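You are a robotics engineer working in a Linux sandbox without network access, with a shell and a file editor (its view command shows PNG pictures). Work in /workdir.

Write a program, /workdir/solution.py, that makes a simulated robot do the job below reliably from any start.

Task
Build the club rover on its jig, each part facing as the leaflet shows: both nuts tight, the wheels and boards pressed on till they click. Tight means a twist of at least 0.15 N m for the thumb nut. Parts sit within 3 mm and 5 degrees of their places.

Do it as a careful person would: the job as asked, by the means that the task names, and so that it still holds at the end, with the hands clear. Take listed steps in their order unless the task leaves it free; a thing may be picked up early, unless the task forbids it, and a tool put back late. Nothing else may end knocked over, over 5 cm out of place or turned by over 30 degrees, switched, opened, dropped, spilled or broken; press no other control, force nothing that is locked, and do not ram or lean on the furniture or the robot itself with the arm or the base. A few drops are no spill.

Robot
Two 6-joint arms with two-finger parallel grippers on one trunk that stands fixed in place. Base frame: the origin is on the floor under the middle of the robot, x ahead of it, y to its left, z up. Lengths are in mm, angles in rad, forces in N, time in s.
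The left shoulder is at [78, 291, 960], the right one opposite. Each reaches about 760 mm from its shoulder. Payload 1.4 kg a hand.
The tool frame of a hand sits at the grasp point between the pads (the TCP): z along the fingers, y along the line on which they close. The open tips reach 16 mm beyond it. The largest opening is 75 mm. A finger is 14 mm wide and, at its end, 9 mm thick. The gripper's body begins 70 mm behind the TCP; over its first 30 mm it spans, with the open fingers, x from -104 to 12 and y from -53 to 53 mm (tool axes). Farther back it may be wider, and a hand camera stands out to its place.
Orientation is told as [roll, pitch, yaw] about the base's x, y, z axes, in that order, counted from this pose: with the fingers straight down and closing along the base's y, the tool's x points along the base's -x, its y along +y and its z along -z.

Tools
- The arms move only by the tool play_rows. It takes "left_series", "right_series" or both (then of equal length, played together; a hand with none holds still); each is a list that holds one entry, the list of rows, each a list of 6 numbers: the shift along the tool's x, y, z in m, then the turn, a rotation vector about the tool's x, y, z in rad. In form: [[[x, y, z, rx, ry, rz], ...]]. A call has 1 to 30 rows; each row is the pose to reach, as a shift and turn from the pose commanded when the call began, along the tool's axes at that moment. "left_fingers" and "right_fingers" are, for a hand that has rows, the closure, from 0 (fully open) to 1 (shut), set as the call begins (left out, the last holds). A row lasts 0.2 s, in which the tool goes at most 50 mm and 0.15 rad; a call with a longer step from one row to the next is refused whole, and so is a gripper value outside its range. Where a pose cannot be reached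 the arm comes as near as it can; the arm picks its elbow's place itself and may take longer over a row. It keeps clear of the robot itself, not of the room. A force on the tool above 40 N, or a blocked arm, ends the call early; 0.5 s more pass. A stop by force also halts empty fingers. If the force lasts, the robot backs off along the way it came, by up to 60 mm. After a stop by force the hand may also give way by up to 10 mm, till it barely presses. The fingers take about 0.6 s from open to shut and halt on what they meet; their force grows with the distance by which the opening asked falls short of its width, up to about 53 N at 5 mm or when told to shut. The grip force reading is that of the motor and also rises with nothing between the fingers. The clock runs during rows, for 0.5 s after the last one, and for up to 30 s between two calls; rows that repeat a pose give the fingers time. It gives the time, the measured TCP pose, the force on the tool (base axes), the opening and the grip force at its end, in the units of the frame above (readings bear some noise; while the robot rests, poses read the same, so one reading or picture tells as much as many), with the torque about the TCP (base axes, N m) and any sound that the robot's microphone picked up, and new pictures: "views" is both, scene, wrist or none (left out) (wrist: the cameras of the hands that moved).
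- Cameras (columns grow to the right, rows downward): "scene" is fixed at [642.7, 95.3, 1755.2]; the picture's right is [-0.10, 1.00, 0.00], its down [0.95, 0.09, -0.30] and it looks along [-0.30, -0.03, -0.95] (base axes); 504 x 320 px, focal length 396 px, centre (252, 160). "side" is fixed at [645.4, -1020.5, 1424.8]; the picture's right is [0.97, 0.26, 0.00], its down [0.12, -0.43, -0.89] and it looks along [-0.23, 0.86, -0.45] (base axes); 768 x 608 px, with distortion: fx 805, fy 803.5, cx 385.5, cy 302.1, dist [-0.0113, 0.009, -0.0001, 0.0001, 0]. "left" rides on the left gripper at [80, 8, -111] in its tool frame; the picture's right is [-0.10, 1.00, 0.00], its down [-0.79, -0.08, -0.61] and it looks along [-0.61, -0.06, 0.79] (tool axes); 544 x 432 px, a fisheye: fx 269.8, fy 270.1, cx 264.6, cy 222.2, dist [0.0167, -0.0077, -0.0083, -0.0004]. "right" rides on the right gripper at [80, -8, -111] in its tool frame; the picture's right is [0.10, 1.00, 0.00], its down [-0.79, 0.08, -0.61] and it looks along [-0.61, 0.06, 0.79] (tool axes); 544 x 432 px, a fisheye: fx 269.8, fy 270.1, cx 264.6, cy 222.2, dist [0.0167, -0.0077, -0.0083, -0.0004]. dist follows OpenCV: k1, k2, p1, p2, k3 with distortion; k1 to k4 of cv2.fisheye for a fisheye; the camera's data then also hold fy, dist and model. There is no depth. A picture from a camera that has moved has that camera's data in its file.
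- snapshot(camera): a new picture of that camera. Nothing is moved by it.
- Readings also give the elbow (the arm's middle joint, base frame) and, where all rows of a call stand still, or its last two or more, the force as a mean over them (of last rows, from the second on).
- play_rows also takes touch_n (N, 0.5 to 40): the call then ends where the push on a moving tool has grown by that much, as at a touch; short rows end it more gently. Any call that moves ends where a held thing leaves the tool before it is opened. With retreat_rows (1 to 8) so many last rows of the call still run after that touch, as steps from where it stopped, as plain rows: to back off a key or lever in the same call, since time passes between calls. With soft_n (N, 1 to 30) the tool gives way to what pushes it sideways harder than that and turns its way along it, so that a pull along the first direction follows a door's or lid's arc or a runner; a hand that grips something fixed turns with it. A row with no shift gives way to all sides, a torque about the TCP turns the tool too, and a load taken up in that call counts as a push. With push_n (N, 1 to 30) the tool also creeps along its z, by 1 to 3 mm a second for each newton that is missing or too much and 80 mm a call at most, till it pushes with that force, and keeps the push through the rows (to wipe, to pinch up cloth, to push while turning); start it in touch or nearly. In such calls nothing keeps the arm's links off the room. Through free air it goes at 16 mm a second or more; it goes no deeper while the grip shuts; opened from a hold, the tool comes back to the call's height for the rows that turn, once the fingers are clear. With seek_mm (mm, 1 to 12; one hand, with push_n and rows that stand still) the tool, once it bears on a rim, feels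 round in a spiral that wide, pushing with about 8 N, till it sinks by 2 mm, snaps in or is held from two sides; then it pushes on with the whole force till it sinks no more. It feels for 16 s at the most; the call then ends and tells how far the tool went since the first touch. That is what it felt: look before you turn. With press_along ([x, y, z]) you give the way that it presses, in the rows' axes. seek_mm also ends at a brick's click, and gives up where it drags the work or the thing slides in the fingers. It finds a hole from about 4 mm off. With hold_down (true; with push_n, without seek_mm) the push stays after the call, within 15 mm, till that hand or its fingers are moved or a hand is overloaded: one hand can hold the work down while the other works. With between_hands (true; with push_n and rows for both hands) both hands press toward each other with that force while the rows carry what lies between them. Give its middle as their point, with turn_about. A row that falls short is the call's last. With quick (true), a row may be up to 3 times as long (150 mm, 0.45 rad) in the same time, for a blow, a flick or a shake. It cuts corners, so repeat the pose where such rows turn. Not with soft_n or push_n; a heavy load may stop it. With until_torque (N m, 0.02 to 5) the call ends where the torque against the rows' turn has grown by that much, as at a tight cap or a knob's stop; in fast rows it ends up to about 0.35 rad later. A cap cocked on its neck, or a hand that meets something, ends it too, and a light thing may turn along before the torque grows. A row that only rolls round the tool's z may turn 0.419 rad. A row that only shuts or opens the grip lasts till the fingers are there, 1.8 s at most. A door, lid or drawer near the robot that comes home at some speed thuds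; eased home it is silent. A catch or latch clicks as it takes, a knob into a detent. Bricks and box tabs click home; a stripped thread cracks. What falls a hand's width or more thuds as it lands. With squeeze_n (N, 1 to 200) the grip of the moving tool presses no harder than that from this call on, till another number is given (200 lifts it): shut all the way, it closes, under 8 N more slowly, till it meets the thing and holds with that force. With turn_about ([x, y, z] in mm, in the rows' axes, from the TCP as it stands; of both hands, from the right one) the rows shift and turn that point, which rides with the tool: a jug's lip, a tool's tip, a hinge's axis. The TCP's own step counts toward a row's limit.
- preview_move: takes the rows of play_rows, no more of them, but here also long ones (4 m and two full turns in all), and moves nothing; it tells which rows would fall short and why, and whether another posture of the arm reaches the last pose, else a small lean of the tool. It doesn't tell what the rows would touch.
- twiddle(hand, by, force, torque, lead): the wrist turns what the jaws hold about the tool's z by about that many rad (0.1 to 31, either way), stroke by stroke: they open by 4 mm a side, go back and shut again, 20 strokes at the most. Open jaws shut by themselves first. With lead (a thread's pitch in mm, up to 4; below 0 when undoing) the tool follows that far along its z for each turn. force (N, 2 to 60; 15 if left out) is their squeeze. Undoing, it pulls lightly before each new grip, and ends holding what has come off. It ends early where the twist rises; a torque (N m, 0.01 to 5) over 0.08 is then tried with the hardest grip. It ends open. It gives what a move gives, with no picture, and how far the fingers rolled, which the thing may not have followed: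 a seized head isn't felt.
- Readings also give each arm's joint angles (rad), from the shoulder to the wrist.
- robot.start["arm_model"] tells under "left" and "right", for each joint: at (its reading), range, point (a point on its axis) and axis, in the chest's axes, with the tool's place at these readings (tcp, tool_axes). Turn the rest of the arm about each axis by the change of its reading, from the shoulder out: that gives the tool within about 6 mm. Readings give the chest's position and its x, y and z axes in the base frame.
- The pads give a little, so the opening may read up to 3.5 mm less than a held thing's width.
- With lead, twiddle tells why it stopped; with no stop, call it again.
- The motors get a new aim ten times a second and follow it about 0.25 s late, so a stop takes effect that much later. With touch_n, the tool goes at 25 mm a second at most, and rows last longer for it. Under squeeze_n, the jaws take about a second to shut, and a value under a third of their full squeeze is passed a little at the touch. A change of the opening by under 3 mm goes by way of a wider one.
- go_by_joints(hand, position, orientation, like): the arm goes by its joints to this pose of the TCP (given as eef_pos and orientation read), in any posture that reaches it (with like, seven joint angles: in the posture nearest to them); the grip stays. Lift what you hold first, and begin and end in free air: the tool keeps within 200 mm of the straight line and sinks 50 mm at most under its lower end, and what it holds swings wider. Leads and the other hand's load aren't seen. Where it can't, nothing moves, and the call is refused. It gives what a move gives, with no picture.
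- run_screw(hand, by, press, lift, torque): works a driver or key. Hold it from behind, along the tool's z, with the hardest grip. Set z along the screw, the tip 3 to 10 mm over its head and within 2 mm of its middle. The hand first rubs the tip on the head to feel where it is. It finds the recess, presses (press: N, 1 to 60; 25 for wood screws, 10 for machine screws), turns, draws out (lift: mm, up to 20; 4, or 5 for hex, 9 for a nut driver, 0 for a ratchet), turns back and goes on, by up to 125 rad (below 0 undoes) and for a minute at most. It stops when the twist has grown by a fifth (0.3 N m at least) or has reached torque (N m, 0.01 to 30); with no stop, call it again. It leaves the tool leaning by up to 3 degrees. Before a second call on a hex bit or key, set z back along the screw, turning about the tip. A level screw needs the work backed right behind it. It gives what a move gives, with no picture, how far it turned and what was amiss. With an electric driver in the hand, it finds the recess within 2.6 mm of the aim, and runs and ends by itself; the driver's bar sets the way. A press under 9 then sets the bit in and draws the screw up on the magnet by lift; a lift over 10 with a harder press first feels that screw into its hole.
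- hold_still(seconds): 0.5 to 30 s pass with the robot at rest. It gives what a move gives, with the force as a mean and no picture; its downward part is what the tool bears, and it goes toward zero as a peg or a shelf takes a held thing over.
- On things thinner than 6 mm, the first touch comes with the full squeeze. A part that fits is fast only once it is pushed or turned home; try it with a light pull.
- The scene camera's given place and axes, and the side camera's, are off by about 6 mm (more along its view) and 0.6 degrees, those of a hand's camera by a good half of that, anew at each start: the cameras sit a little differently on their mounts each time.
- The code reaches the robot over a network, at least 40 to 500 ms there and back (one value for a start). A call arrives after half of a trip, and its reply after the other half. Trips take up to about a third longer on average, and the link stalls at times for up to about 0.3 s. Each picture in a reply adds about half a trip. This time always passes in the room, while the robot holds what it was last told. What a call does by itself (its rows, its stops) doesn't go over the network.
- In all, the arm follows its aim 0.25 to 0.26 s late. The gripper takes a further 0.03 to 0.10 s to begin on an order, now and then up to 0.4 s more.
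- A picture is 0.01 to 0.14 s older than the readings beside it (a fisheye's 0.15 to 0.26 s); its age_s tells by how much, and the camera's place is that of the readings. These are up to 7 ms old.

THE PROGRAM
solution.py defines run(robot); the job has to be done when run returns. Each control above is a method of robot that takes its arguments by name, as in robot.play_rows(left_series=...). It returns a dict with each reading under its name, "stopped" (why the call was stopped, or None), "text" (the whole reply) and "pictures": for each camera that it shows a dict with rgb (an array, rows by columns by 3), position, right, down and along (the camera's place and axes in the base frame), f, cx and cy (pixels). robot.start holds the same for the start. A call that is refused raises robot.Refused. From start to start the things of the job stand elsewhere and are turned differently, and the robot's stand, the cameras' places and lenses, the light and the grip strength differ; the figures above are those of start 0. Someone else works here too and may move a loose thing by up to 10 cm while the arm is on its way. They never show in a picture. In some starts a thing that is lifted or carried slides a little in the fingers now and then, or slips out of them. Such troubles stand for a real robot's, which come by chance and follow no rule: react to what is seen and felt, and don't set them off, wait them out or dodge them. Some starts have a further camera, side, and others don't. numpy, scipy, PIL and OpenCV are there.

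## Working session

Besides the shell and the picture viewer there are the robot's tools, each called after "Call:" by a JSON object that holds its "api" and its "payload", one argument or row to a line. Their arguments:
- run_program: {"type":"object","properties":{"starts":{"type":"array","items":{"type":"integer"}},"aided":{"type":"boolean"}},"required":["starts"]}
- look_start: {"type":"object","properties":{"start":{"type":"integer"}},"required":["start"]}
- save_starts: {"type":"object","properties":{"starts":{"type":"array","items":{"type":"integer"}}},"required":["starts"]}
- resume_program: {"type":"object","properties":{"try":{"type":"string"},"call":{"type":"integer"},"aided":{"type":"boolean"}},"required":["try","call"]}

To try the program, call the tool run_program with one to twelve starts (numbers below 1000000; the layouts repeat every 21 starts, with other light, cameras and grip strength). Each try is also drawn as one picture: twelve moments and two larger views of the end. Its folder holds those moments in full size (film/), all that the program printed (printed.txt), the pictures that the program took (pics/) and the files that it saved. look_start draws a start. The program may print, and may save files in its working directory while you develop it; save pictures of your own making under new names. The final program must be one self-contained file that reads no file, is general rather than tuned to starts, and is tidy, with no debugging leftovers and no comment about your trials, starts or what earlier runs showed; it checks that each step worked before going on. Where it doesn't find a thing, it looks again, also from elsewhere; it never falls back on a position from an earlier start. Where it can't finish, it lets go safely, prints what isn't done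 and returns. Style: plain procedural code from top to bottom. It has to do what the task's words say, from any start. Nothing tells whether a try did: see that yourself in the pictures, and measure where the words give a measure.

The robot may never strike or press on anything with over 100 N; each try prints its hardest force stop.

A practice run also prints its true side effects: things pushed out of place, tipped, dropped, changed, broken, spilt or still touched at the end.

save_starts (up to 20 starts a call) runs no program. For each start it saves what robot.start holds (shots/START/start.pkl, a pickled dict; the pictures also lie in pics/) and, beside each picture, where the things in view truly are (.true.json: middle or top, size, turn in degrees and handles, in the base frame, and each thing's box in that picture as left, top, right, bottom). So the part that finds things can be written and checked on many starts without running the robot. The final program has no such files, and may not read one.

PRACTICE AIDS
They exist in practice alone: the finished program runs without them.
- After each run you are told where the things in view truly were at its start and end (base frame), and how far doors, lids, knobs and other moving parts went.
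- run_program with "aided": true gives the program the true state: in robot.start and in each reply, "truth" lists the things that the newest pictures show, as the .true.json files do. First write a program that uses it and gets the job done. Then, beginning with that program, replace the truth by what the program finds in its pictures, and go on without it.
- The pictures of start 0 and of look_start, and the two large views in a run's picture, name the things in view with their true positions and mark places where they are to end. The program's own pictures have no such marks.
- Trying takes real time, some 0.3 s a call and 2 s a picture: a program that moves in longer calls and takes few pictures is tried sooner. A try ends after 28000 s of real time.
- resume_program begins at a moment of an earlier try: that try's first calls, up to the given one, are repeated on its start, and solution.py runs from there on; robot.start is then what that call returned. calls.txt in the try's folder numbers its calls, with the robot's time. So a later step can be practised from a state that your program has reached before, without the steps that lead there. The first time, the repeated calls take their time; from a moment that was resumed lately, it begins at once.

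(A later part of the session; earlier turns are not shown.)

```bash
cd /workdir/dev/src; cat k_handle.py
```

```text
# ---------------------------------------------------------------- picking up and laying down

def between_pads(grasp, tool):
    """The pose that a part takes in the hand: the pads set its side and two of its angles."""
    step = to_step(inverse(grasp) @ tool) * (1, 0, 1, 0, 1, 0)
    return inverse(grasp @ from_step(step))


def close_on(job, arm, part, move):
    """Brings the open fingers from their standoff round the part and shuts them. Gives the part's pose in the hand."""
    goal = part.pose @ move.grasp
    creep(job, arm, goal @ shift(0, 0, -14))
    hover(job, arm, goal, 1.1, 4)
    tool = inverse(part.pose) @ actual(job, arm)
    print(" close", rel(actual(job, arm), goal)[:3], end=" ")  #dbg
    if move.true is not None and part.kind.round_about is not None and rim_bite(part.kind, tool, move.true.grasp, move.true.width) < 3:
        raise Trouble(f"the fingers fall short of the {part.name}")
    stay(job, arm, 3 if move.true is None else 7, 0, squeeze_n=200 if move.true is None else 20)
    print("gap", arm.gap, move.width)  #dbg
    true = move.true or move
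    if not true.width - 5 < arm.gap < move.width + 2.5:
        raise Trouble(f"the {part.name} is not between the fingers")
    turned = np.clip((move.width - arm.gap) / max(move.width - true.width, 1), 0, 1)
    return between_pads(between(move.grasp, true.grasp, 11)[int(10 * turned)], tool)


def confirm_place(job, arm, part):
    """Looks whether the part still lies where the hand is about to reach for it, and how exactly."""
    view = hands_seen_from(job, look(job, arm))
    found = refit_lying(job, part, part.pose, [view] + part.views[:2])
    in_sight, edges, colour = presence(job, part, found.pose, view)
    print(" refit", round(found.score, 2), np.round([in_sight, edges, colour], 2), view.sure, rel(found.pose, part.pose), end="")  #dbg
    if in_sight > 0.5 and view.sure and (edges < 0.2 and colour < 0.8 or edges < 0.36 and edges * colour < 0.15):
        raise Trouble(f"the {part.name} is not where it was")
    if edges > 0.2:
        part.pose = found.pose


def lift_off(job, arm):
    """Lifts the held part off the bench, and draws it out from under the robot's plate if it lies there."""
    under = PLATE_FRONT + 15 - carry(job.jig @ arm.held.pose, arm.held.kind.shape.corners)[:, 0].min()
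    tool = commanded(job, arm)
    steps = [(0, 0), (0, 14), (max(under, 0) / 3, 22), (max(under, 0), 25)]
    follow(job, arm, [shift(out * job.jig[0, :3] + up * UP) @ tool for out, up in steps], 12)


def pick(job, part, move):
    arm = move.arm
    print("##", part.name, arm.hand, move.width, show(move.start @ move.grasp), f"LOOSE {move.spare:.1f}" if move.true else show(move.goal @ move.grasp) if hasattr(move, "goal") else "LIFT", round(move.cost, 1), "t", job.robot.last["time_s"])  #dbg
    part.pose = move.start
    travel_to(job, arm, part.pose @ move.grasp @ shift(0, 0, -STANDOFF), opening_for(move.width))
    confirm_place(job, arm, part)
    arm.grip = close_on(job, arm, part, move)
    arm.held, arm.width, part.origin = part, (move.true or move).width, part.pose
    lose_sight_of(part)
    if way_to_go(job, part) is None:
        lift_off(job, arm)


def check_grip(job, arm, views, askew=False):
    if arm.gap < arm.width - 6:
        raise Trouble(f"the {arm.held.name} has slipped out")
    found = refit_widely(job, arm.held, arm.held.pose, views, 4, 0.2) if askew else refit_held(job, arm, views)
    grip = inverse(actual(job, arm)) @ found.pose
    print(" grip", round(found.score, 2), found.count, rel(grip, arm.grip))  #dbg
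    if found.score * found.count > 8:
        arm.grip, arm.held.pose = grip, found.pose


def hand_over(job, giver, move):
    """Holds the part out for the other hand, which takes it with the grasp of `move`."""
    part, taker = giver.held, move.arm
    park(job, taker)
    travel_to(job, giver, move.start @ inverse(giver.grip))
    check_grip(job, giver, [look(job, giver)])
    travel_to(job, taker, part.pose @ move.grasp @ shift(0, 0, -STANDOFF - 15), opening_for(move.width))
    for back in (STANDOFF, 24):
        creep(job, taker, part.pose @ move.grasp @ shift(0, 0, -back))
        found = refit_widely(job, part, part.pose, [hands_seen_from(job, look(job, taker))], 5, 0.04)
        print(" offered", round(found.score, 2), found.count, rel(found.pose, part.pose))  #dbg
        if found.score < 0.25:
            raise Trouble(f"the {taker.hand} hand does not see the {part.name} in the other")
        giver.grip, part.pose = inverse(actual(job, giver)) @ found.pose, found.pose
    taker.grip = close_on(job, taker, part, move)
    taker.held, taker.width = part, move.width
    release(job, giver, 8)
    park(job, giver)
    check_grip(job, taker, [look(job, taker)])


def relax(job, arm):
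    """Takes the load off the hand where it stands."""
    play(job, arm, np.linspace(aimed(arm), arm.q + arm.lead, 4)[1:])


def release(job, arm, most=26):
    """Opens the fingers, as far as there is room, and draws them back."""
    part, arm.held = arm.held, None
    tool, heights = actual(job, arm), height_map(job, [part])[0]
    room = [clearance(heights, tool, pad_points(arm.gap + more)) for more in range(0, most + 2, 2)]
    more = max(8, 2 * np.argmin(np.r_[room, -99] > min(room[0], 1) - 0.5) - 4)
    stay(job, arm, 3, min(75, arm.gap + more))
    for back in (12, STANDOFF):
        with suppress(Trouble):
            creep(job, arm, tool @ shift(0, 0, -back))
    return part


def lay_down(job, arm, pose):
    travel_to(job, arm, shift(0, 0, 20) @ pose @ inverse(arm.grip))
    check_grip(job, arm, [look(job, arm)])
    for height in (7, -0.5):
        creep(job, arm, shift(0, 0, height) @ pose @ inverse(arm.grip))
    arm.held.pose = pose
    lose_sight_of(release(job, arm, 16))


def put_aside(job, arm):
    """Lays the held part down on the mat as the grip allows, if possible so that it can go straight on to its place from there."""
    part, maps = arm.held, height_map(job, [arm.held])
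    held = Record(poses=inverse(arm.grip)[None], widths=np.array([arm.gap + 1]).round(), costs=np.zeros(1))
    as_it_lay = pose_of(part.origin[:3, :3], -part.origin[:3, :3] @ part.kind.middle)
    as_it_lay[2, 3] += MAT - carry(as_it_lay, part.kind.shape.corners)[:, 2].min()
    stops = [(shift(*spot, 0) @ turn(2, yaw) @ as_it_lay, 9) for spot in free_spots(job, part, maps) for yaw in np.arange(12) * np.pi / 6]
    stops += set_downs(job, part, maps)
    options = {}
    for pose, risk in stops:
        for lift in (0, 3):
            cost, poses = grasp_costs(job, arm, held, shift(0, 0, lift) @ pose @ part.kind.turns, maps)
            options.setdefault(risk, []).extend([(risk + cost[0] + lift, poses[0])] * int(np.isfinite(cost[0])))
    grasps = some_grasps(grasps_for(part.kind), thinned(grasps_for(part.kind).costs, 500))
    to_go = next(for_both_arms(job, seat_costs, part, grasps, maps))

    def whole_cost(option):
        takes = next(for_both_arms(job, grasp_costs, grasps, option[1] @ part.kind.turns[::3], maps))
        return option[0] + min((takes + to_go).min(), 10 + 8 * np.isinf(takes).all() - 8 * np.isfinite(takes).mean())
    cheapest = [option for alike in options.values() for option in sorted(alike, key=lambda option: option[0])[:12]]
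    lay_down(job, arm, min(cheapest, key=whole_cost, default=(0, part.origin))[1])


def watch(job, arm, part):
    """The other hand's view of a part from the side while this hand works there, or None."""
    other, tool = job.arms[OTHER[arm.hand]], actual(job, arm)
    target = carry(part.pose, part.kind.middle)
    q, sights, fars = viewpoints(job, other, target, (180, 220, 260, 310, 370))
    free = np.flatnonzero(arms_apart(job, other, q, arm.q) > 48)
    q, sights, fars = q[free], sights[free], fars[free]
    own = unit(target - (tool @ mount_pose(arm))[:3, 3])
    scene = [(gripper(arm.gap), tool)] + known_parts(job, part)
    spots = carry(part.pose, part.kind.shape.corners[::len(part.kind.shape.corners) // 7]) * 0.9 + 0.1 * target
    hidden = np.mean([cast(scene, shift(spot), -sights)[0] < 500 for spot in spots], 0)
    cost = fars / 150 - 1.5 * norm(np.cross(sights, own)) + 0.15 * norm(q - other.q) + 2 * hidden + 3 * np.abs(sights[:, 2] + 0.6)
    for index in np.argsort(cost)[:6]:
        if route(job, other, q[index]) is not None:
            print(" watch", fars[index], round(hidden[index], 1), sights[index].round(1), end="")  #dbg
            return look_from(job, other, q[index])
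    return None


# ---------------------------------------------------------------- putting in

MOST_LEAD = 70.0
FEELING_SPOTS = np.array([(radius * np.cos(2.4 * n), radius * np.sin(2.4 * n)) for n, radius in enumerate((0, 1.2, 1.2, 1.4, 1.6, 1.8))])


def way_left(job, arm, seat):
    """How far the held part still is from its seat, along its way in."""
    return (job.chassis @ seat - arm.held.pose)[:3, 3] @ arm.held.way


def on_way(job, arm, seat, left):
    """The tool's pose when the held part is still `left` mm from its seat, which is given in the chassis' frame."""
    return shift(-arm.held.way * left) @ job.chassis @ seat @ inverse(arm.grip)


def press(job, arm, tools, forces):
    """Plays tool poses while the soft joints press the held part on with these forces."""
    part = arm.held
    q = joints_for(job, arm, np.array(tools))
    give = [force_offset(job, arm, q[-1], carry(part.pose, part.plug), force) for force in np.eye(3)]
    return play(job, arm, q + arm.lead + np.array(forces) @ give)


def is_in(job, arm, seat):
    return clicked(job) or way_left(job, arm, seat) < arm.held.stroke - arm.held.drop - arm.held.sink


def corner_first(job, arm, seat):
    """Dips one corner of the held part into its bay, slides it into the bay's corner and levels it there."""
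    part, maps = arm.held, height_map(job, [arm.held])
    at_rim, options = on_way(job, arm, seat, part.stroke - part.drop), []
    for toward in np.array([(x, y, 0) for x in SIDES for y in SIDES[part.kind is MOTOR:]]):
        low = (at_rim @ arm.grip)[:3, 3] + (toward - UP) * part.foot
        slant = np.array([0, 0, 0, -0.065 * toward[1], 0.13 * toward[0], 0])
        deepest = shift(low - 3 * UP) @ from_step(slant) @ shift(-low) @ at_rim
        room = np.minimum([clearance(maps[1], deepest, pad_points(arm.gap)), clearance(maps[1], deepest, body_points(arm.gap)) - 4,
                           solve(job, arm, shift(7 * UP + 4 * toward) @ deepest)[1] * 60], 3)
        options.append((norm(low - at_rim[:3, 3]) / 30 - room.min() - 0.2 * room.sum(), toward, low, slant))
    _, toward, low, slant = min(options, key=lambda option: option[0])

    def tool(offset, share=1.0):
        return shift(low + offset) @ from_step(share * slant) @ shift(-low) @ at_rim
    start, end = -toward * (2.5, 3.5, 0), 4 * toward
    hover(job, arm, tool(start + 4 * UP), (1.2, 1.8, 2), 3, arm.grip)
    print("  hover", toward[:2], rel(part.pose, tool(start + 4 * UP) @ arm.grip)[:3], end="")  #dbg
    offsets = np.r_[np.linspace(start + 4 * UP, start - 3 * UP, 6)[1:], np.linspace(start, end, 7)[1:] - 3 * UP]
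    tools = [tool(offset) for offset in offsets] + [tool(end - (4 - share) * UP, share) for share in np.linspace(1, 0, 7)[1:]]
    press(job, arm, tools, np.outer([0, 0, 0, 0.8, 1.6] + [2] * 12, -UP))
    print(" level", rel(part.pose, job.chassis @ seat)[:3], end="")  #dbg
    there = (part.pose - at_rim @ arm.grip)[:3, 3] * (1, 1, 0) - 0.5 * toward
    press(job, arm, [tool(offset - 5.5 * UP, 0) for offset in np.linspace(end, there, 4)[1:]], [-2 * UP] * 3)
    print(" end", rel(part.pose, job.chassis @ seat), is_in(job, arm, seat))  #dbg
    return is_in(job, arm, seat)


def feel_in(job, arm, seat, aside):
    """Sets the held part on the rim of its place, a little `aside`, and feels about, pressing lightly, until it slips in."""
    part = arm.held
    rim, level = part.stroke - part.drop, part.way == 0
    aim = shift(aside @ np.eye(3)[level]) @ seat
    hover(job, arm, on_way(job, arm, aim, rim + 3), np.where(level, 0.7, 1.5), 4, arm.grip @ shift(part.plug))
    print("  hover", rel(part.pose, job.chassis @ seat), end="")  #dbg
    press(job, arm, [on_way(job, arm, aim, rim + left) for left in (2, 1, 0, -1, -2, -3, -3)], np.outer((0, 0, 0, 0, 0.5, 1, 1.6), part.way))
    lead, drag, middle, spots = np.zeros(3), 2.0, carry(job.chassis @ seat, part.plug), list(FEELING_SPOTS[:5] @ np.eye(3)[level])
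    for _ in range(9):
        print(" ", rel(part.pose, job.chassis @ seat)[:3], end="")  #dbg
        if is_in(job, arm, seat) or not spots:
            break
        way = unit((middle + spots[0] - carry(part.pose, part.plug)) * level)
        leads = np.linspace(lead, spots[0] + drag * way, 5)[1:]
        press(job, arm, [shift(step) @ on_way(job, arm, seat, rim - 3) for step in leads], [1.3 * part.way] * 4)
        short = (middle + spots[0] - carry(part.pose, part.plug)) @ way
        lead, drag, spots = leads[-1], np.clip(drag + 0.7 * short, 0.5, 9), spots[int(short < 2):]
    print(" ", is_in(job, arm, seat))  #dbg
    return is_in(job, arm, seat)


def push_home(job, arm, seat):
    """Presses the held part home; a part that should click is pressed harder until it does. Tells whether it is home."""
    part = arm.held
    yielding = force_offset(job, arm, arm.q, carry(part.pose, part.plug), part.way)
    most = MOST_LEAD / apart(actual(job, arm), true_tool(job, arm, arm.q + yielding))[0]
    for force in np.unique(np.minimum(part.forces, most)):
        if clicked(job):
            break
        aside = (part.pose - job.chassis @ seat)[:3, 3] * (part.way == 0)
        goal = shift(0.7 * aside) @ on_way(job, arm, seat, -part.drop if part.clicks else 0)
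        press(job, arm, [goal] * 3, np.outer((0.7, 0.85, 1), force * part.way))
        print("  push", round(force, 1), rel(part.pose, job.chassis @ seat)[:3], *job.heard, end="")  #dbg
    print()  #dbg
    return clicked(job) or not part.clicks


def clicked(job):
    """Whether the last thing heard since the part came to its place was a click rather than a coming off."""
    sounds = [sound for sound in job.heard if sound in ("snap", "click", "pop")]
    return bool(sounds) and sounds[-1] != "pop"


def measure(job, arm, watched):
    """Looks at the held part and the chassis with both hands' cameras."""
    views = [look(job, arm)] + ([hands_seen_from(job, look(job, job.arms[OTHER[arm.hand]]))] if watched else [])
    refit_chassis(job, views)
    if arm.held is not None:
        check_grip(job, arm, views)
    return views


def off_home(job, part):
    """How far a part is from its place along its way in and across it, and by how many degrees it is turned."""
    homes = job.chassis @ part.home @ part.kind.turns
    angle = apart(homes, part.pose)[1].min()
    if part.kind.round_about is not None:
        angle = np.degrees(np.arccos(min(homes[0, :3, part.kind.round_about] @ part.pose[:3, part.kind.round_about], 1)))
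    left = (homes[0] - part.pose)[:3, 3]
    return left @ part.way, norm(left * (part.way == 0)), angle


def way_to_go(job, part):
    """For a nut on its stud, a wheel on its shaft or a board in its socket, the way that is left. Else None."""
    along, across, angle = off_home(job, part)
    engaged = (part.clicks or part.kind is NUT) and -3 < along < part.stroke - 1.5 and across < 2.5 and angle < 8
    return along if engaged else None


def put_in(job, arm, goal):
    """Brings the held part into its place, lets go and looks where it has come to rest."""
    part, seat, views = arm.held, inverse(job.chassis) @ goal, []
    job.heard, part.turns = [], 0
    if way_to_go(job, part) is None:
        travel_to(job, arm, on_way(job, arm, seat, part.stroke - part.drop + 8))
        views = [look(job, arm)]
        check_grip(job, arm, views)
        views += [view for view in [watch(job, arm, part)] if view]
        refit_chassis(job, views)
        check_grip(job, arm, views)
        for attempt, aside in enumerate(FEELING_SPOTS[[0, 0, 1, 2, 3, 0, 4, 5]] * (1 + 0.3 * min(part.tries, 2))):
            if attempt:
                creep(job, arm, on_way(job, arm, seat, part.stroke - part.drop + 7))
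                measure(job, arm, len(views) > 1)
            if corner_first(job, arm, seat) if part.foot else feel_in(job, arm, seat, aside):
                if push_home(job, arm, seat):
                    break
                relax(job, arm)
                measure(job, arm, len(views) > 1)
                if (way_to_go(job, part) or 9) < 3.5:
                    break
        else:
            creep(job, arm, on_way(job, arm, seat, part.stroke - part.drop + 9))
            raise Trouble(f"the {part.name} does not go in")
    else:
        push_home(job, arm, seat)
    relax(job, arm)
    release(job, arm)
    part.pose = job.chassis @ shift(-part.way * 5 * (part.kind is NUT)) @ pose_of(seat[:3, :3], part.home[:3, 3])
    if part.kind is CLAMP:
        homes = job.chassis @ part.home @ part.kind.turns
        part.pose = homes[apart(homes, part.pose)[1].argmin()]
    part.fast = clicked(job)
    check_place(job, part, measure(job, arm, len(views) > 1))


def check_place(job, part, views):
    """Finds a part at or near its place and notes whether it is done."""
    found = refit(job, part, part.pose, views)
    part.pose = found.pose
    lose_sight_of(part)
    along, across, angle = off_home(job, part)
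    print(" END", round(found.score, 2), np.round([along, across, angle], 1), "chassis", rel(job.chassis @ shift(0, 0, DECK), shift(0, 0, DECK))[[0, 1, 5]], job.heard)  #dbg
    part.plain = found.score > 0.3 and way_to_go(job, part) is not None
    if part.clicks:
        part.done = part.fast
    else:
        part.done = (part.fast or part.kind is not NUT) and found.score > 0.25 and abs(along) < 2 and across < 2.6 and angle < 4.5
    if part.done and part.clicks:
        part.pose = job.chassis @ part.home


def fetch(job, part, move):
    """Takes a part from an awkward place to the open mat."""
    if move is None:
        raise Trouble(f"no hand can get at the {part.name}")
    pick(job, part, move)
    check_grip(job, move.arm, [look(job, move.arm)], askew=move.true is not None)
    put_aside(job, move.arm)


def move_part(job, part):
    """Takes a part to its place, or to where it can be grasped better."""
    move = plan_move(job, part)
    if move is None:
        return fetch(job, part, plan_fetch(job, part))
    pick(job, part, move)
    if move.taker is not None:
        print("## over to", move.taker.width, show(move.taker.start @ move.taker.grasp), show(move.taker.goal @ move.taker.grasp))  #dbg
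        hand_over(job, move.arm, move.taker)
        move = move.taker
    if move.final:
        put_in(job, move.arm, move.goal)
    else:
        lay_down(job, move.arm, move.goal)
```

```bash
cd /workdir/dev/src; cat h_move.py m_main.py
```

```text
# ---------------------------------------------------------------- moving

ARM_BALLS = 11
STIFFNESS = np.array([80, 80, 80, 10, 10, 10]) * 1000.0
REST = {"left": np.array([0.9, -0.15, 1.45, 1.25, 0, 0]), "right": np.array([-0.9, -0.15, 1.45, 1.25, 0, 0])}


def take_readings(job, reply):
    for line in reply["text"].splitlines():
        if line.startswith("heard"):
            job.heard += line.replace(",", " ").split()[1:]
    for arm in job.arms.values():
        arm.q = joint_angles(arm.hand, read_pose(reply, arm.hand))[0]
        arm.gap = reply[arm.hand + "_finger_gap"]
        if arm.held is not None:
            arm.held.pose = actual(job, arm) @ arm.grip


def actual(job, arm):
    return true_tool(job, arm, arm.q)


def aimed(arm):
    return joint_angles(arm.hand, arm.aim)[0]


def commanded(job, arm):
    return true_tool(job, arm, aimed(arm))


def play(job, arm, path, gap=None, **options):
    """Plays rows of joint angles, and opens or shuts the fingers to `gap` as they begin. Gives the last reply."""
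    aims = tool_pose(arm.hand, np.array(path))
    if gap is not None:
        options[arm.hand + "_fingers"] = float(np.clip(1 - gap / 75, 0, 1))
    for first in range(0, len(aims), 30):
        batch = aims[first:first + 30]
        rows = to_step(inverse(arm.aim) @ batch) * (0.001, 0.001, 0.001, 1, 1, 1)
        try:
            reply = job.robot.play_rows(**{arm.hand + "_series": [rows.tolist()]}, **options)
        except job.robot.Refused as refusal:
            raise Trouble(f"a move of the {arm.hand} arm was refused: {refusal}") from refusal
        take_readings(job, reply)
        arm.aim = batch[-1]
        short = [f"{key}: {value}" for key, value in reply.items() if "out of reach" in key]
        if reply["stopped"] or short:
            arm.aim, arm.lost = read_pose(reply, arm.hand), True
        if short or (reply["stopped"] and "until_torque" not in options):
            raise Trouble(f"the {arm.hand} arm was stopped: {reply['stopped'] or short[0]}")
    return reply


def regain_aim(job, arm):
    """After a stop the commanded pose is known only roughly: command the present pose anew."""
    if arm.lost:
        aim = tool_pose(arm.hand, np.clip(arm.q, JOINT_LOW + 0.02, JOINT_HIGH - 0.02))
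        angles = Rotation.from_matrix(aim[:3, :3] @ FINGERS_DOWN).as_euler("xyz")
        try:
            take_readings(job, job.robot.go_by_joints(hand=arm.hand, position=aim[:3, 3].tolist(), orientation=angles.tolist()))
            arm.aim, arm.lost = aim, False
        except job.robot.Refused:
            pass


def timed(hand, path, pace):
    """Rows along a finely spaced path of joint angles: `pace` mm a row at most, easing in and out."""
    tools = tool_pose(hand, path)
    far, angle = apart(tools[:-1], tools[1:])
    run = np.r_[0, np.cumsum(np.max([far / pace, angle / min(8, pace / 3), np.abs(np.diff(path[:, 2])) / 0.12], 0) + 1e-9)]
    count = int(run[-1] + 1.6) + (run[-1] > 1.5)
    steps = np.minimum(np.minimum(0.5 * np.arange(1, count + 1), 0.35 * np.arange(count, 0, -1)), 1)
    at = np.cumsum(steps) / steps.sum() * run[-1]
    return np.stack([np.interp(at, run, angles) for angles in path.T], 1)


def between(start, end, count):
    """Poses on the straight way from one to another, both included."""
    step = to_step(inverse(start) @ end)
    poses = np.tile(EYE, (count, 1, 1))
    shares = np.linspace(0, 1, count)[:, None]
    poses[:, :3, :3], poses[:, :3, 3] = Rotation.from_rotvec(shares * step[3:]).as_matrix(), shares * step[:3]
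    return start @ poses


def follow(job, arm, tools, pace=20.0, hold=0, gap=None, **options):
    """Commands the tool along true poses."""
    rows = timed(arm.hand, np.r_[[aimed(arm)], joints_for(job, arm, np.array(tools)[1:])], pace)
    return play(job, arm, np.r_[rows, [rows[-1]] * hold] if hold else rows, gap, **options)


def glide(job, arm, goal, pace=20.0, hold=0, gap=None, **options):
    return follow(job, arm, between(commanded(job, arm), goal, 12), pace, hold, gap, **options)


def stay(job, arm, rows, gap=None, **options):
    return play(job, arm, [aimed(arm)] * rows, gap, **options)


def joints_for(job, arm, tools):
    q, room = solve(job, arm, tools)
    if np.min(room) < 0.002:
        raise Trouble(f"a pose is out of the {arm.hand} arm's reach")
    return q


def learn_lead(job, arm, q, rate):
    """Learns by how much the command must lead the soft joints. The lead stays small, in case the hand is resting on something."""
    lead = arm.lead + rate * (q - arm.q)
    arm.lead = lead * 16 / max(apart(true_tool(job, arm, q), true_tool(job, arm, q + lead))[0], 16)


def creep(job, arm, goal, rows=4, gap=None):
    """Goes slowly to a pose nearby in free air."""
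    q = joints_for(job, arm, goal)
    play(job, arm, np.linspace(aimed(arm), q + arm.lead, rows + 1)[1:], gap)
    learn_lead(job, arm, q, 0.45)


def hover(job, arm, goal, within, tries, spot=EYE):
    """Creeps until a spot on the tool is truly within so many mm of its goal, along each axis."""
    for _ in range(tries):
        creep(job, arm, goal, int(3 + apart(actual(job, arm), goal)[0] / 8))
        if (np.abs((goal @ spot - actual(job, arm) @ spot)[:3, 3]) <= within).all():
            return True
    return False


def arm_spheres(job, arm, q, as_read=False):
    """Middles (one set for each row of q) and radii of spheres that cover an arm, truly or as its readings have it."""
    errors = arm.errors * (not as_read)
    upper, fore, wrist, flange, tool = link_poses(arm.hand, q + joint_errors(q, errors))
    hand = [(x, y, -75, 36) for x in (-80, -45, -10) for y in (-40, 0, 40)] + [(80, 0, -120, 28), (42, 0, -120, 22), (-44, 0, -125, 52)]
    hand += [(x, side * (arm.gap / 2 + 4), z, r) for side in SIDES for x, z, r in ((0, 9, 8), (-4, -3, 11), (-11, -18, 17), (-26, -36, 28))]
    hand += [(*carry(arm.grip, arm.held.kind.middle), arm.held.kind.radius)] if arm.held is not None else []
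    groups = ((upper, [(0, 0, z, 48) for z in (70, 140, 200, 264)]), (fore, [(x, 0, 58, 46) for x in (50, 115, 180, 245)]),
              (wrist, [(0, 0, 74, 48), (-68, 0, 70, 44), (-45, 0, 30, 36)]), (tool, hand))
    middles = np.concatenate([carry(stand_pose(job, arm, errors) @ link, np.array(balls)[:, :3]) for link, balls in groups], -2)
    return middles, np.concatenate([np.array(balls)[:, 3] for _, balls in groups])


def arms_apart(job, arm, q, other_q, balls=None):
    """Least distance from an arm at each row of q to the other arm, or to that one's first few spheres.

    The robot guards itself by its readings, so these must stay apart as well as the true arms.
    """
    gaps = []
    for as_read in (False, True):
        mine, radii = arm_spheres(job, arm, np.atleast_2d(q), as_read)
        theirs, their_radii = arm_spheres(job, job.arms[OTHER[arm.hand]], np.atleast_2d(other_q), as_read)
        gaps.append((norm(mine[:, :, None] - theirs[:, None, :balls]) - radii[:, None] - their_radii[:balls]).min((1, 2)))
    return np.min(gaps, 0)


def hand_points(arm):
    points = [pad_points(arm.gap)[::4], body_points(arm.gap)]
    return np.concatenate(points + ([carry(arm.grip, arm.held.kind.shape.corners)] if arm.held is not None else []))


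def route(job, arm, goal_q):
    """A clear path of joint angles to the goal, or None. Where no plain way is clear, it first leads out of each end's narrows."""
    other, ends_q = job.arms[OTHER[arm.hand]], np.array([aimed(arm), goal_q])
    maps, points, ends = height_map(job, [arm.held, other.held]), hand_points(arm), true_tool(job, arm, ends_q)
    near, low = arms_apart(job, arm, ends_q, other.q), np.minimum(clearance(maps[0], ends, points), 0)
    wrist_low = wrist_room(job, arm, ends_q, maps[1])

    def is_clear(path):
        tools = true_tool(job, arm, path)
        away = np.array([far + 2 * angle for far, angle in (apart(end, tools) for end in ends)])
        clear = np.where(away.min(0) > 45, clearance(maps[2], tools, points) > 12,
                         clearance(maps[0], tools, points) > np.minimum(away.min(0) / 4, 3) + low[away.argmin(0)] - 1)
        clear &= wrist_room(job, arm, path, maps[1]) > np.minimum((away / 5 + wrist_low[:, None] - 13).min(0), 20)
        return clear & (arms_apart(job, arm, path, other.q) > np.minimum((away / 5 + near[:, None] - 4).min(0), 35))
    random, exits = np.random.default_rng(0), [[q] for q in ends_q]
    for _ in range(5):
        outer = np.array([steps[-1] for steps in exits])
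        for rise in (0, 25, 50, 90, 140, None):
            raised, room = solve(job, arm, shift(0, 0, rise or 0) @ true_tool(job, arm, outer))
            raised = np.where(room[:, None] > 0.03, raised, outer - np.eye(6)[1] * (140 if rise is None else rise) / 400)
            tucked = [np.r_[q[0], REST[arm.hand][1:]] for q in raised] if rise is None else []
            stops = exits[0] + [raised[0]] + tucked + [raised[1]] + exits[1][::-1]
            path = np.concatenate([np.linspace(a, b, int(np.abs(a - b).max() / 0.025) + 2) for a, b in zip(stops, stops[1:])])
            if is_clear(path).all():
                return path
        for steps in exits:
            tried = np.clip(steps[-1] + random.normal(0, 0.11, (80, 6)), JOINT_LOW + (0.05, 0.05, 0.35, 0.05, 0.05, 0.05), JOINT_HIGH - 0.05)
            room = np.minimum(clearance(maps[2], true_tool(job, arm, tried), points), arms_apart(job, arm, tried, other.q))
            room = np.minimum(room, 70) - 30 * norm(tried - steps[-1])
            steps += next(([q] for q in tried[np.argsort(-room)[:25]] if is_clear(np.linspace(steps[-1], q, 12)).all()), [])
    return None


def way_to(job, arm, goal_q):
    """A clear path to these joint angles, or None. The other arm makes way if it must."""
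    regain_aim(job, arm)
    other = job.arms[OTHER[arm.hand]]
    path = route(job, arm, goal_q) if arms_apart(job, arm, goal_q, other.q)[0] > 45 or other.held is not None else None
    if path is None and other.held is None and goal_q is not REST[arm.hand] and park(job, other):
        path = route(job, arm, goal_q)
    return path


def travel(job, arm, goal_q, gap=None):
    path = way_to(job, arm, goal_q)
    if path is None:
        raise Trouble(f"the {arm.hand} arm finds no clear way")
    rows = timed(arm.hand, path, 44)
    play(job, arm, np.r_[rows, rows[-1:]], gap)
    arm.lead = 0.6 * (goal_q - arm.q)


def park(job, arm):
    """Takes an arm out of the way. Tells whether it had to move."""
    away = norm(arm.q - REST[arm.hand]) > 0.1
    if away:
        travel(job, arm, REST[arm.hand])
    return away


def travel_to(job, arm, goal, gap=None):
    travel(job, arm, joints_for(job, arm, goal), gap)


def look(job, arm):
    """A picture from a hand, once the soft arm has come to rest."""
    for _ in range(4):
        time.sleep(0.6)
        picture, before = job.robot.snapshot(camera=arm.hand)["pictures"][arm.hand], actual(job, arm)
        arm.q = joint_angles(arm.hand, camera_pose(picture) @ inverse(arm.mount))[0]
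        if apart(before, actual(job, arm))[0] < 4.5:
            break
    if arm.held is not None:
        arm.held.pose = actual(job, arm) @ arm.grip
    view = hand_view(job, arm, picture)
    if arm.held is not None:
        arm.held.pose = actual(job, arm) @ arm.grip
    return view


def look_from(job, arm, q):
    """The picture from these joint angles, or None if the arm can't get there."""
    try:
        travel(job, arm, q)
    except Trouble:
        return None
    return hands_seen_from(job, look(job, arm))


def viewpoints(job, arm, target, distances):
    """Joint angles at which the hand's camera sees a point from clear air, with the lines of sight."""
    choices = np.arange(0, 360, 15), (-20, -5, 10, 25, 40, 55), distances, (0.1, 0.35, 0.58), (-0.3, 0, 0.3)
    headings, tilts, fars, rises, asides = [values.ravel() for values in np.meshgrid(*choices)]
    tools = turn(2, np.radians(headings)) @ turn(1, -np.radians(tilts)) @ pose_of(FINGERS_DOWN, (0, 0, 0))
    cameras = tools @ mount_pose(arm)
    sights = (cameras @ turn(1, asides) @ turn(0, rises))[:, :3, 2]
    tools[:, :3, 3] = target - sights * fars[:, None] - cameras[:, :3, 3]
    q, room = solve(job, arm, tools)
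    on_stand = carry(job.jig @ tools, np.array([(0, 0, 0), (80, 0, -111), (-90, 0, -80)]))[..., 0].min(1) < 205
    good = (room > 0.08) & ~on_stand & (sights[:, 2] < -0.3)
    heights = np.maximum(height_map(job, [arm.held])[2], MAT + 45)
    good[good] = np.minimum(clearance(heights, tools[good], hand_points(arm)), wrist_room(job, arm, q[good], heights)) > 20
    return q[good], sights[good], fars[good]


def force_offset(job, arm, q, point, force):
    """How far the joints' command must lead for the soft joints to press with a force at a point."""
    tool = true_tool(job, arm, q)
    moved = true_tool(job, arm, q + 1e-4 * np.eye(6)) @ inverse(tool)
    return (carry(moved, point[None])[:, 0] - point) @ force / 1e-4 / STIFFNESS


def start_job(robot):
    job = Record(robot=robot, parts=new_parts(), heard=[], chassis=EYE, setting=SETTING, leaflet=[shift(side * 80, 172, 0) for side in SIDES],
                 arms={hand: new_arm(robot.start, hand) for hand in HANDS})
    job.jig, _ = find_jig(robot.start["pictures"]["scene"])
    return job


# ---------------------------------------------------------------- the job

TRIES = 10


def draw_back(job, arm):
    """Takes a hand a little way back and up from whatever it is near."""
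    regain_aim(job, arm)
    tool = actual(job, arm)
    if clearance(height_map(job, [arm.held])[2], tool, hand_points(arm)) < 15:
        back = -arm.held.way * 14 if arm.held is not None and way_to_go(job, arm.held) is not None else -tool[:3, 2] * 20
        for step in (back, back + 15 * UP):
            with suppress(Trouble):
                creep(job, arm, shift(step) @ tool, 5)


def recover(job):
    """Gets both hands empty and clear after something went wrong."""
    for arm in sorted(job.arms.values(), key=lambda arm: arm.held is not None):
        with suppress(Trouble):
            if arm.held is not None and arm.gap < arm.width - 6:
                part, arm.held = arm.held, None
                lose_sight_of(part)
                part.pose, part.spot[2] = None, MAT + 10
            elif arm.held is not None and way_to_go(job, arm.held) is not None:
                relax(job, arm)
                release(job, arm)
            elif arm.held is None:
                stay(job, arm, 2, min(75, max(arm.gap + 6, 20)))
            draw_back(job, arm)
            if arm.held is not None:
                put_aside(job, arm)
        if arm.held is not None:
            with suppress(Trouble):
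                release(job, arm)


def set_back(job, part, trouble):
    print(f"{trouble}; trying again")
    part.tries += 1
    recover(job)
    lose_sight_of(part)


def clear_the_way(job, part):
    """Takes away the loose parts that lie where this one has to pass on its way in."""
    way_in = job.chassis @ between(part.home, shift(-part.way * (part.stroke + 14)) @ part.home, 6)
    for other in job.parts:
        if other is not part and not other.done and other.pose is not None and way_to_go(job, other) is None:
            if distance_to(part.kind.shape, carry(inverse(way_in) @ other.pose, other.kind.shape.points[::7])).min() < 8:
                locate(job, other)
                fetch(job, other, plan_fetch(job, other))


def build_in(job, part):
    """Works on a part until it is in its place."""
    for _ in range(TRIES):
        try:
            clear_the_way(job, part)
            locate(job, part)
            if part.kind is NUT and way_to_go(job, part) is not None:
                tighten(job, part)
            else:
                move_part(job, part)
        except (Trouble, ValueError) as trouble:
            isinstance(trouble, Trouble) or __import__("traceback").print_exc(file=__import__("sys").stdout)  #dbg
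            set_back(job, part, trouble)
        if part.done:
            return
    raise Trouble(f"the {part.name} could not be built in")


def barred_later(job, number):
    """Whether a part is harder to get at once the parts before it are built in than it is now."""
    built = [Record(**{**vars(part), "pose": part.home}) for part in job.parts[:number]]
    later = plan_fetch(Record(**{**vars(job), "parts": built + job.parts[number:]}), job.parts[number])
    now = plan_fetch(job, job.parts[number]) if later is None or later.true is not None else None
    return now is not None and (later is None or now.cost < later.cost - 0.5)


def fetch_early(job):
    """Takes to the open mat those parts which the half-built rover would bar the hands from."""
    for number, part in enumerate(job.parts):
        for _ in range(3):
            try:
                if part.pose is None:
                    locate(job, part)
                if not barred_later(job, number):
                    break
                locate(job, part)
                fetch(job, part, plan_fetch(job, part))
            except (Trouble, ValueError) as trouble:
                isinstance(trouble, Trouble) or __import__("traceback").print_exc(file=__import__("sys").stdout)  #dbg
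                set_back(job, part, trouble)


def look_round(job):
    """Learns how the arms stand and where the parts lie."""
    for arm in job.arms.values():
        park(job, arm)
    views = survey(job, bench_points())
    for arm in job.arms.values():
        calibrate_mount(arm, [view for view in views if view.hand == arm.hand])
    find_leaflet(job, views)
    find_parts(job, views)
    for part in job.parts:
        if part.pose is None:
            with suppress(Trouble):
                locate(job, part)


def run(robot):
    job = start_job(robot)
    try:
        look_round(job)
        fetch_early(job)
        for part in job.parts:
            build_in(job, part)
    except Exception as trouble:
        print(f"Giving up: {trouble}.")
        recover(job)
    for arm in job.arms.values():
        with suppress(Trouble):
            park(job, arm)
    missing = [part.name for part in job.parts if not part.done]
    print("Not done: " + ", ".join(missing) + "." if missing else "The rover is built.")
```

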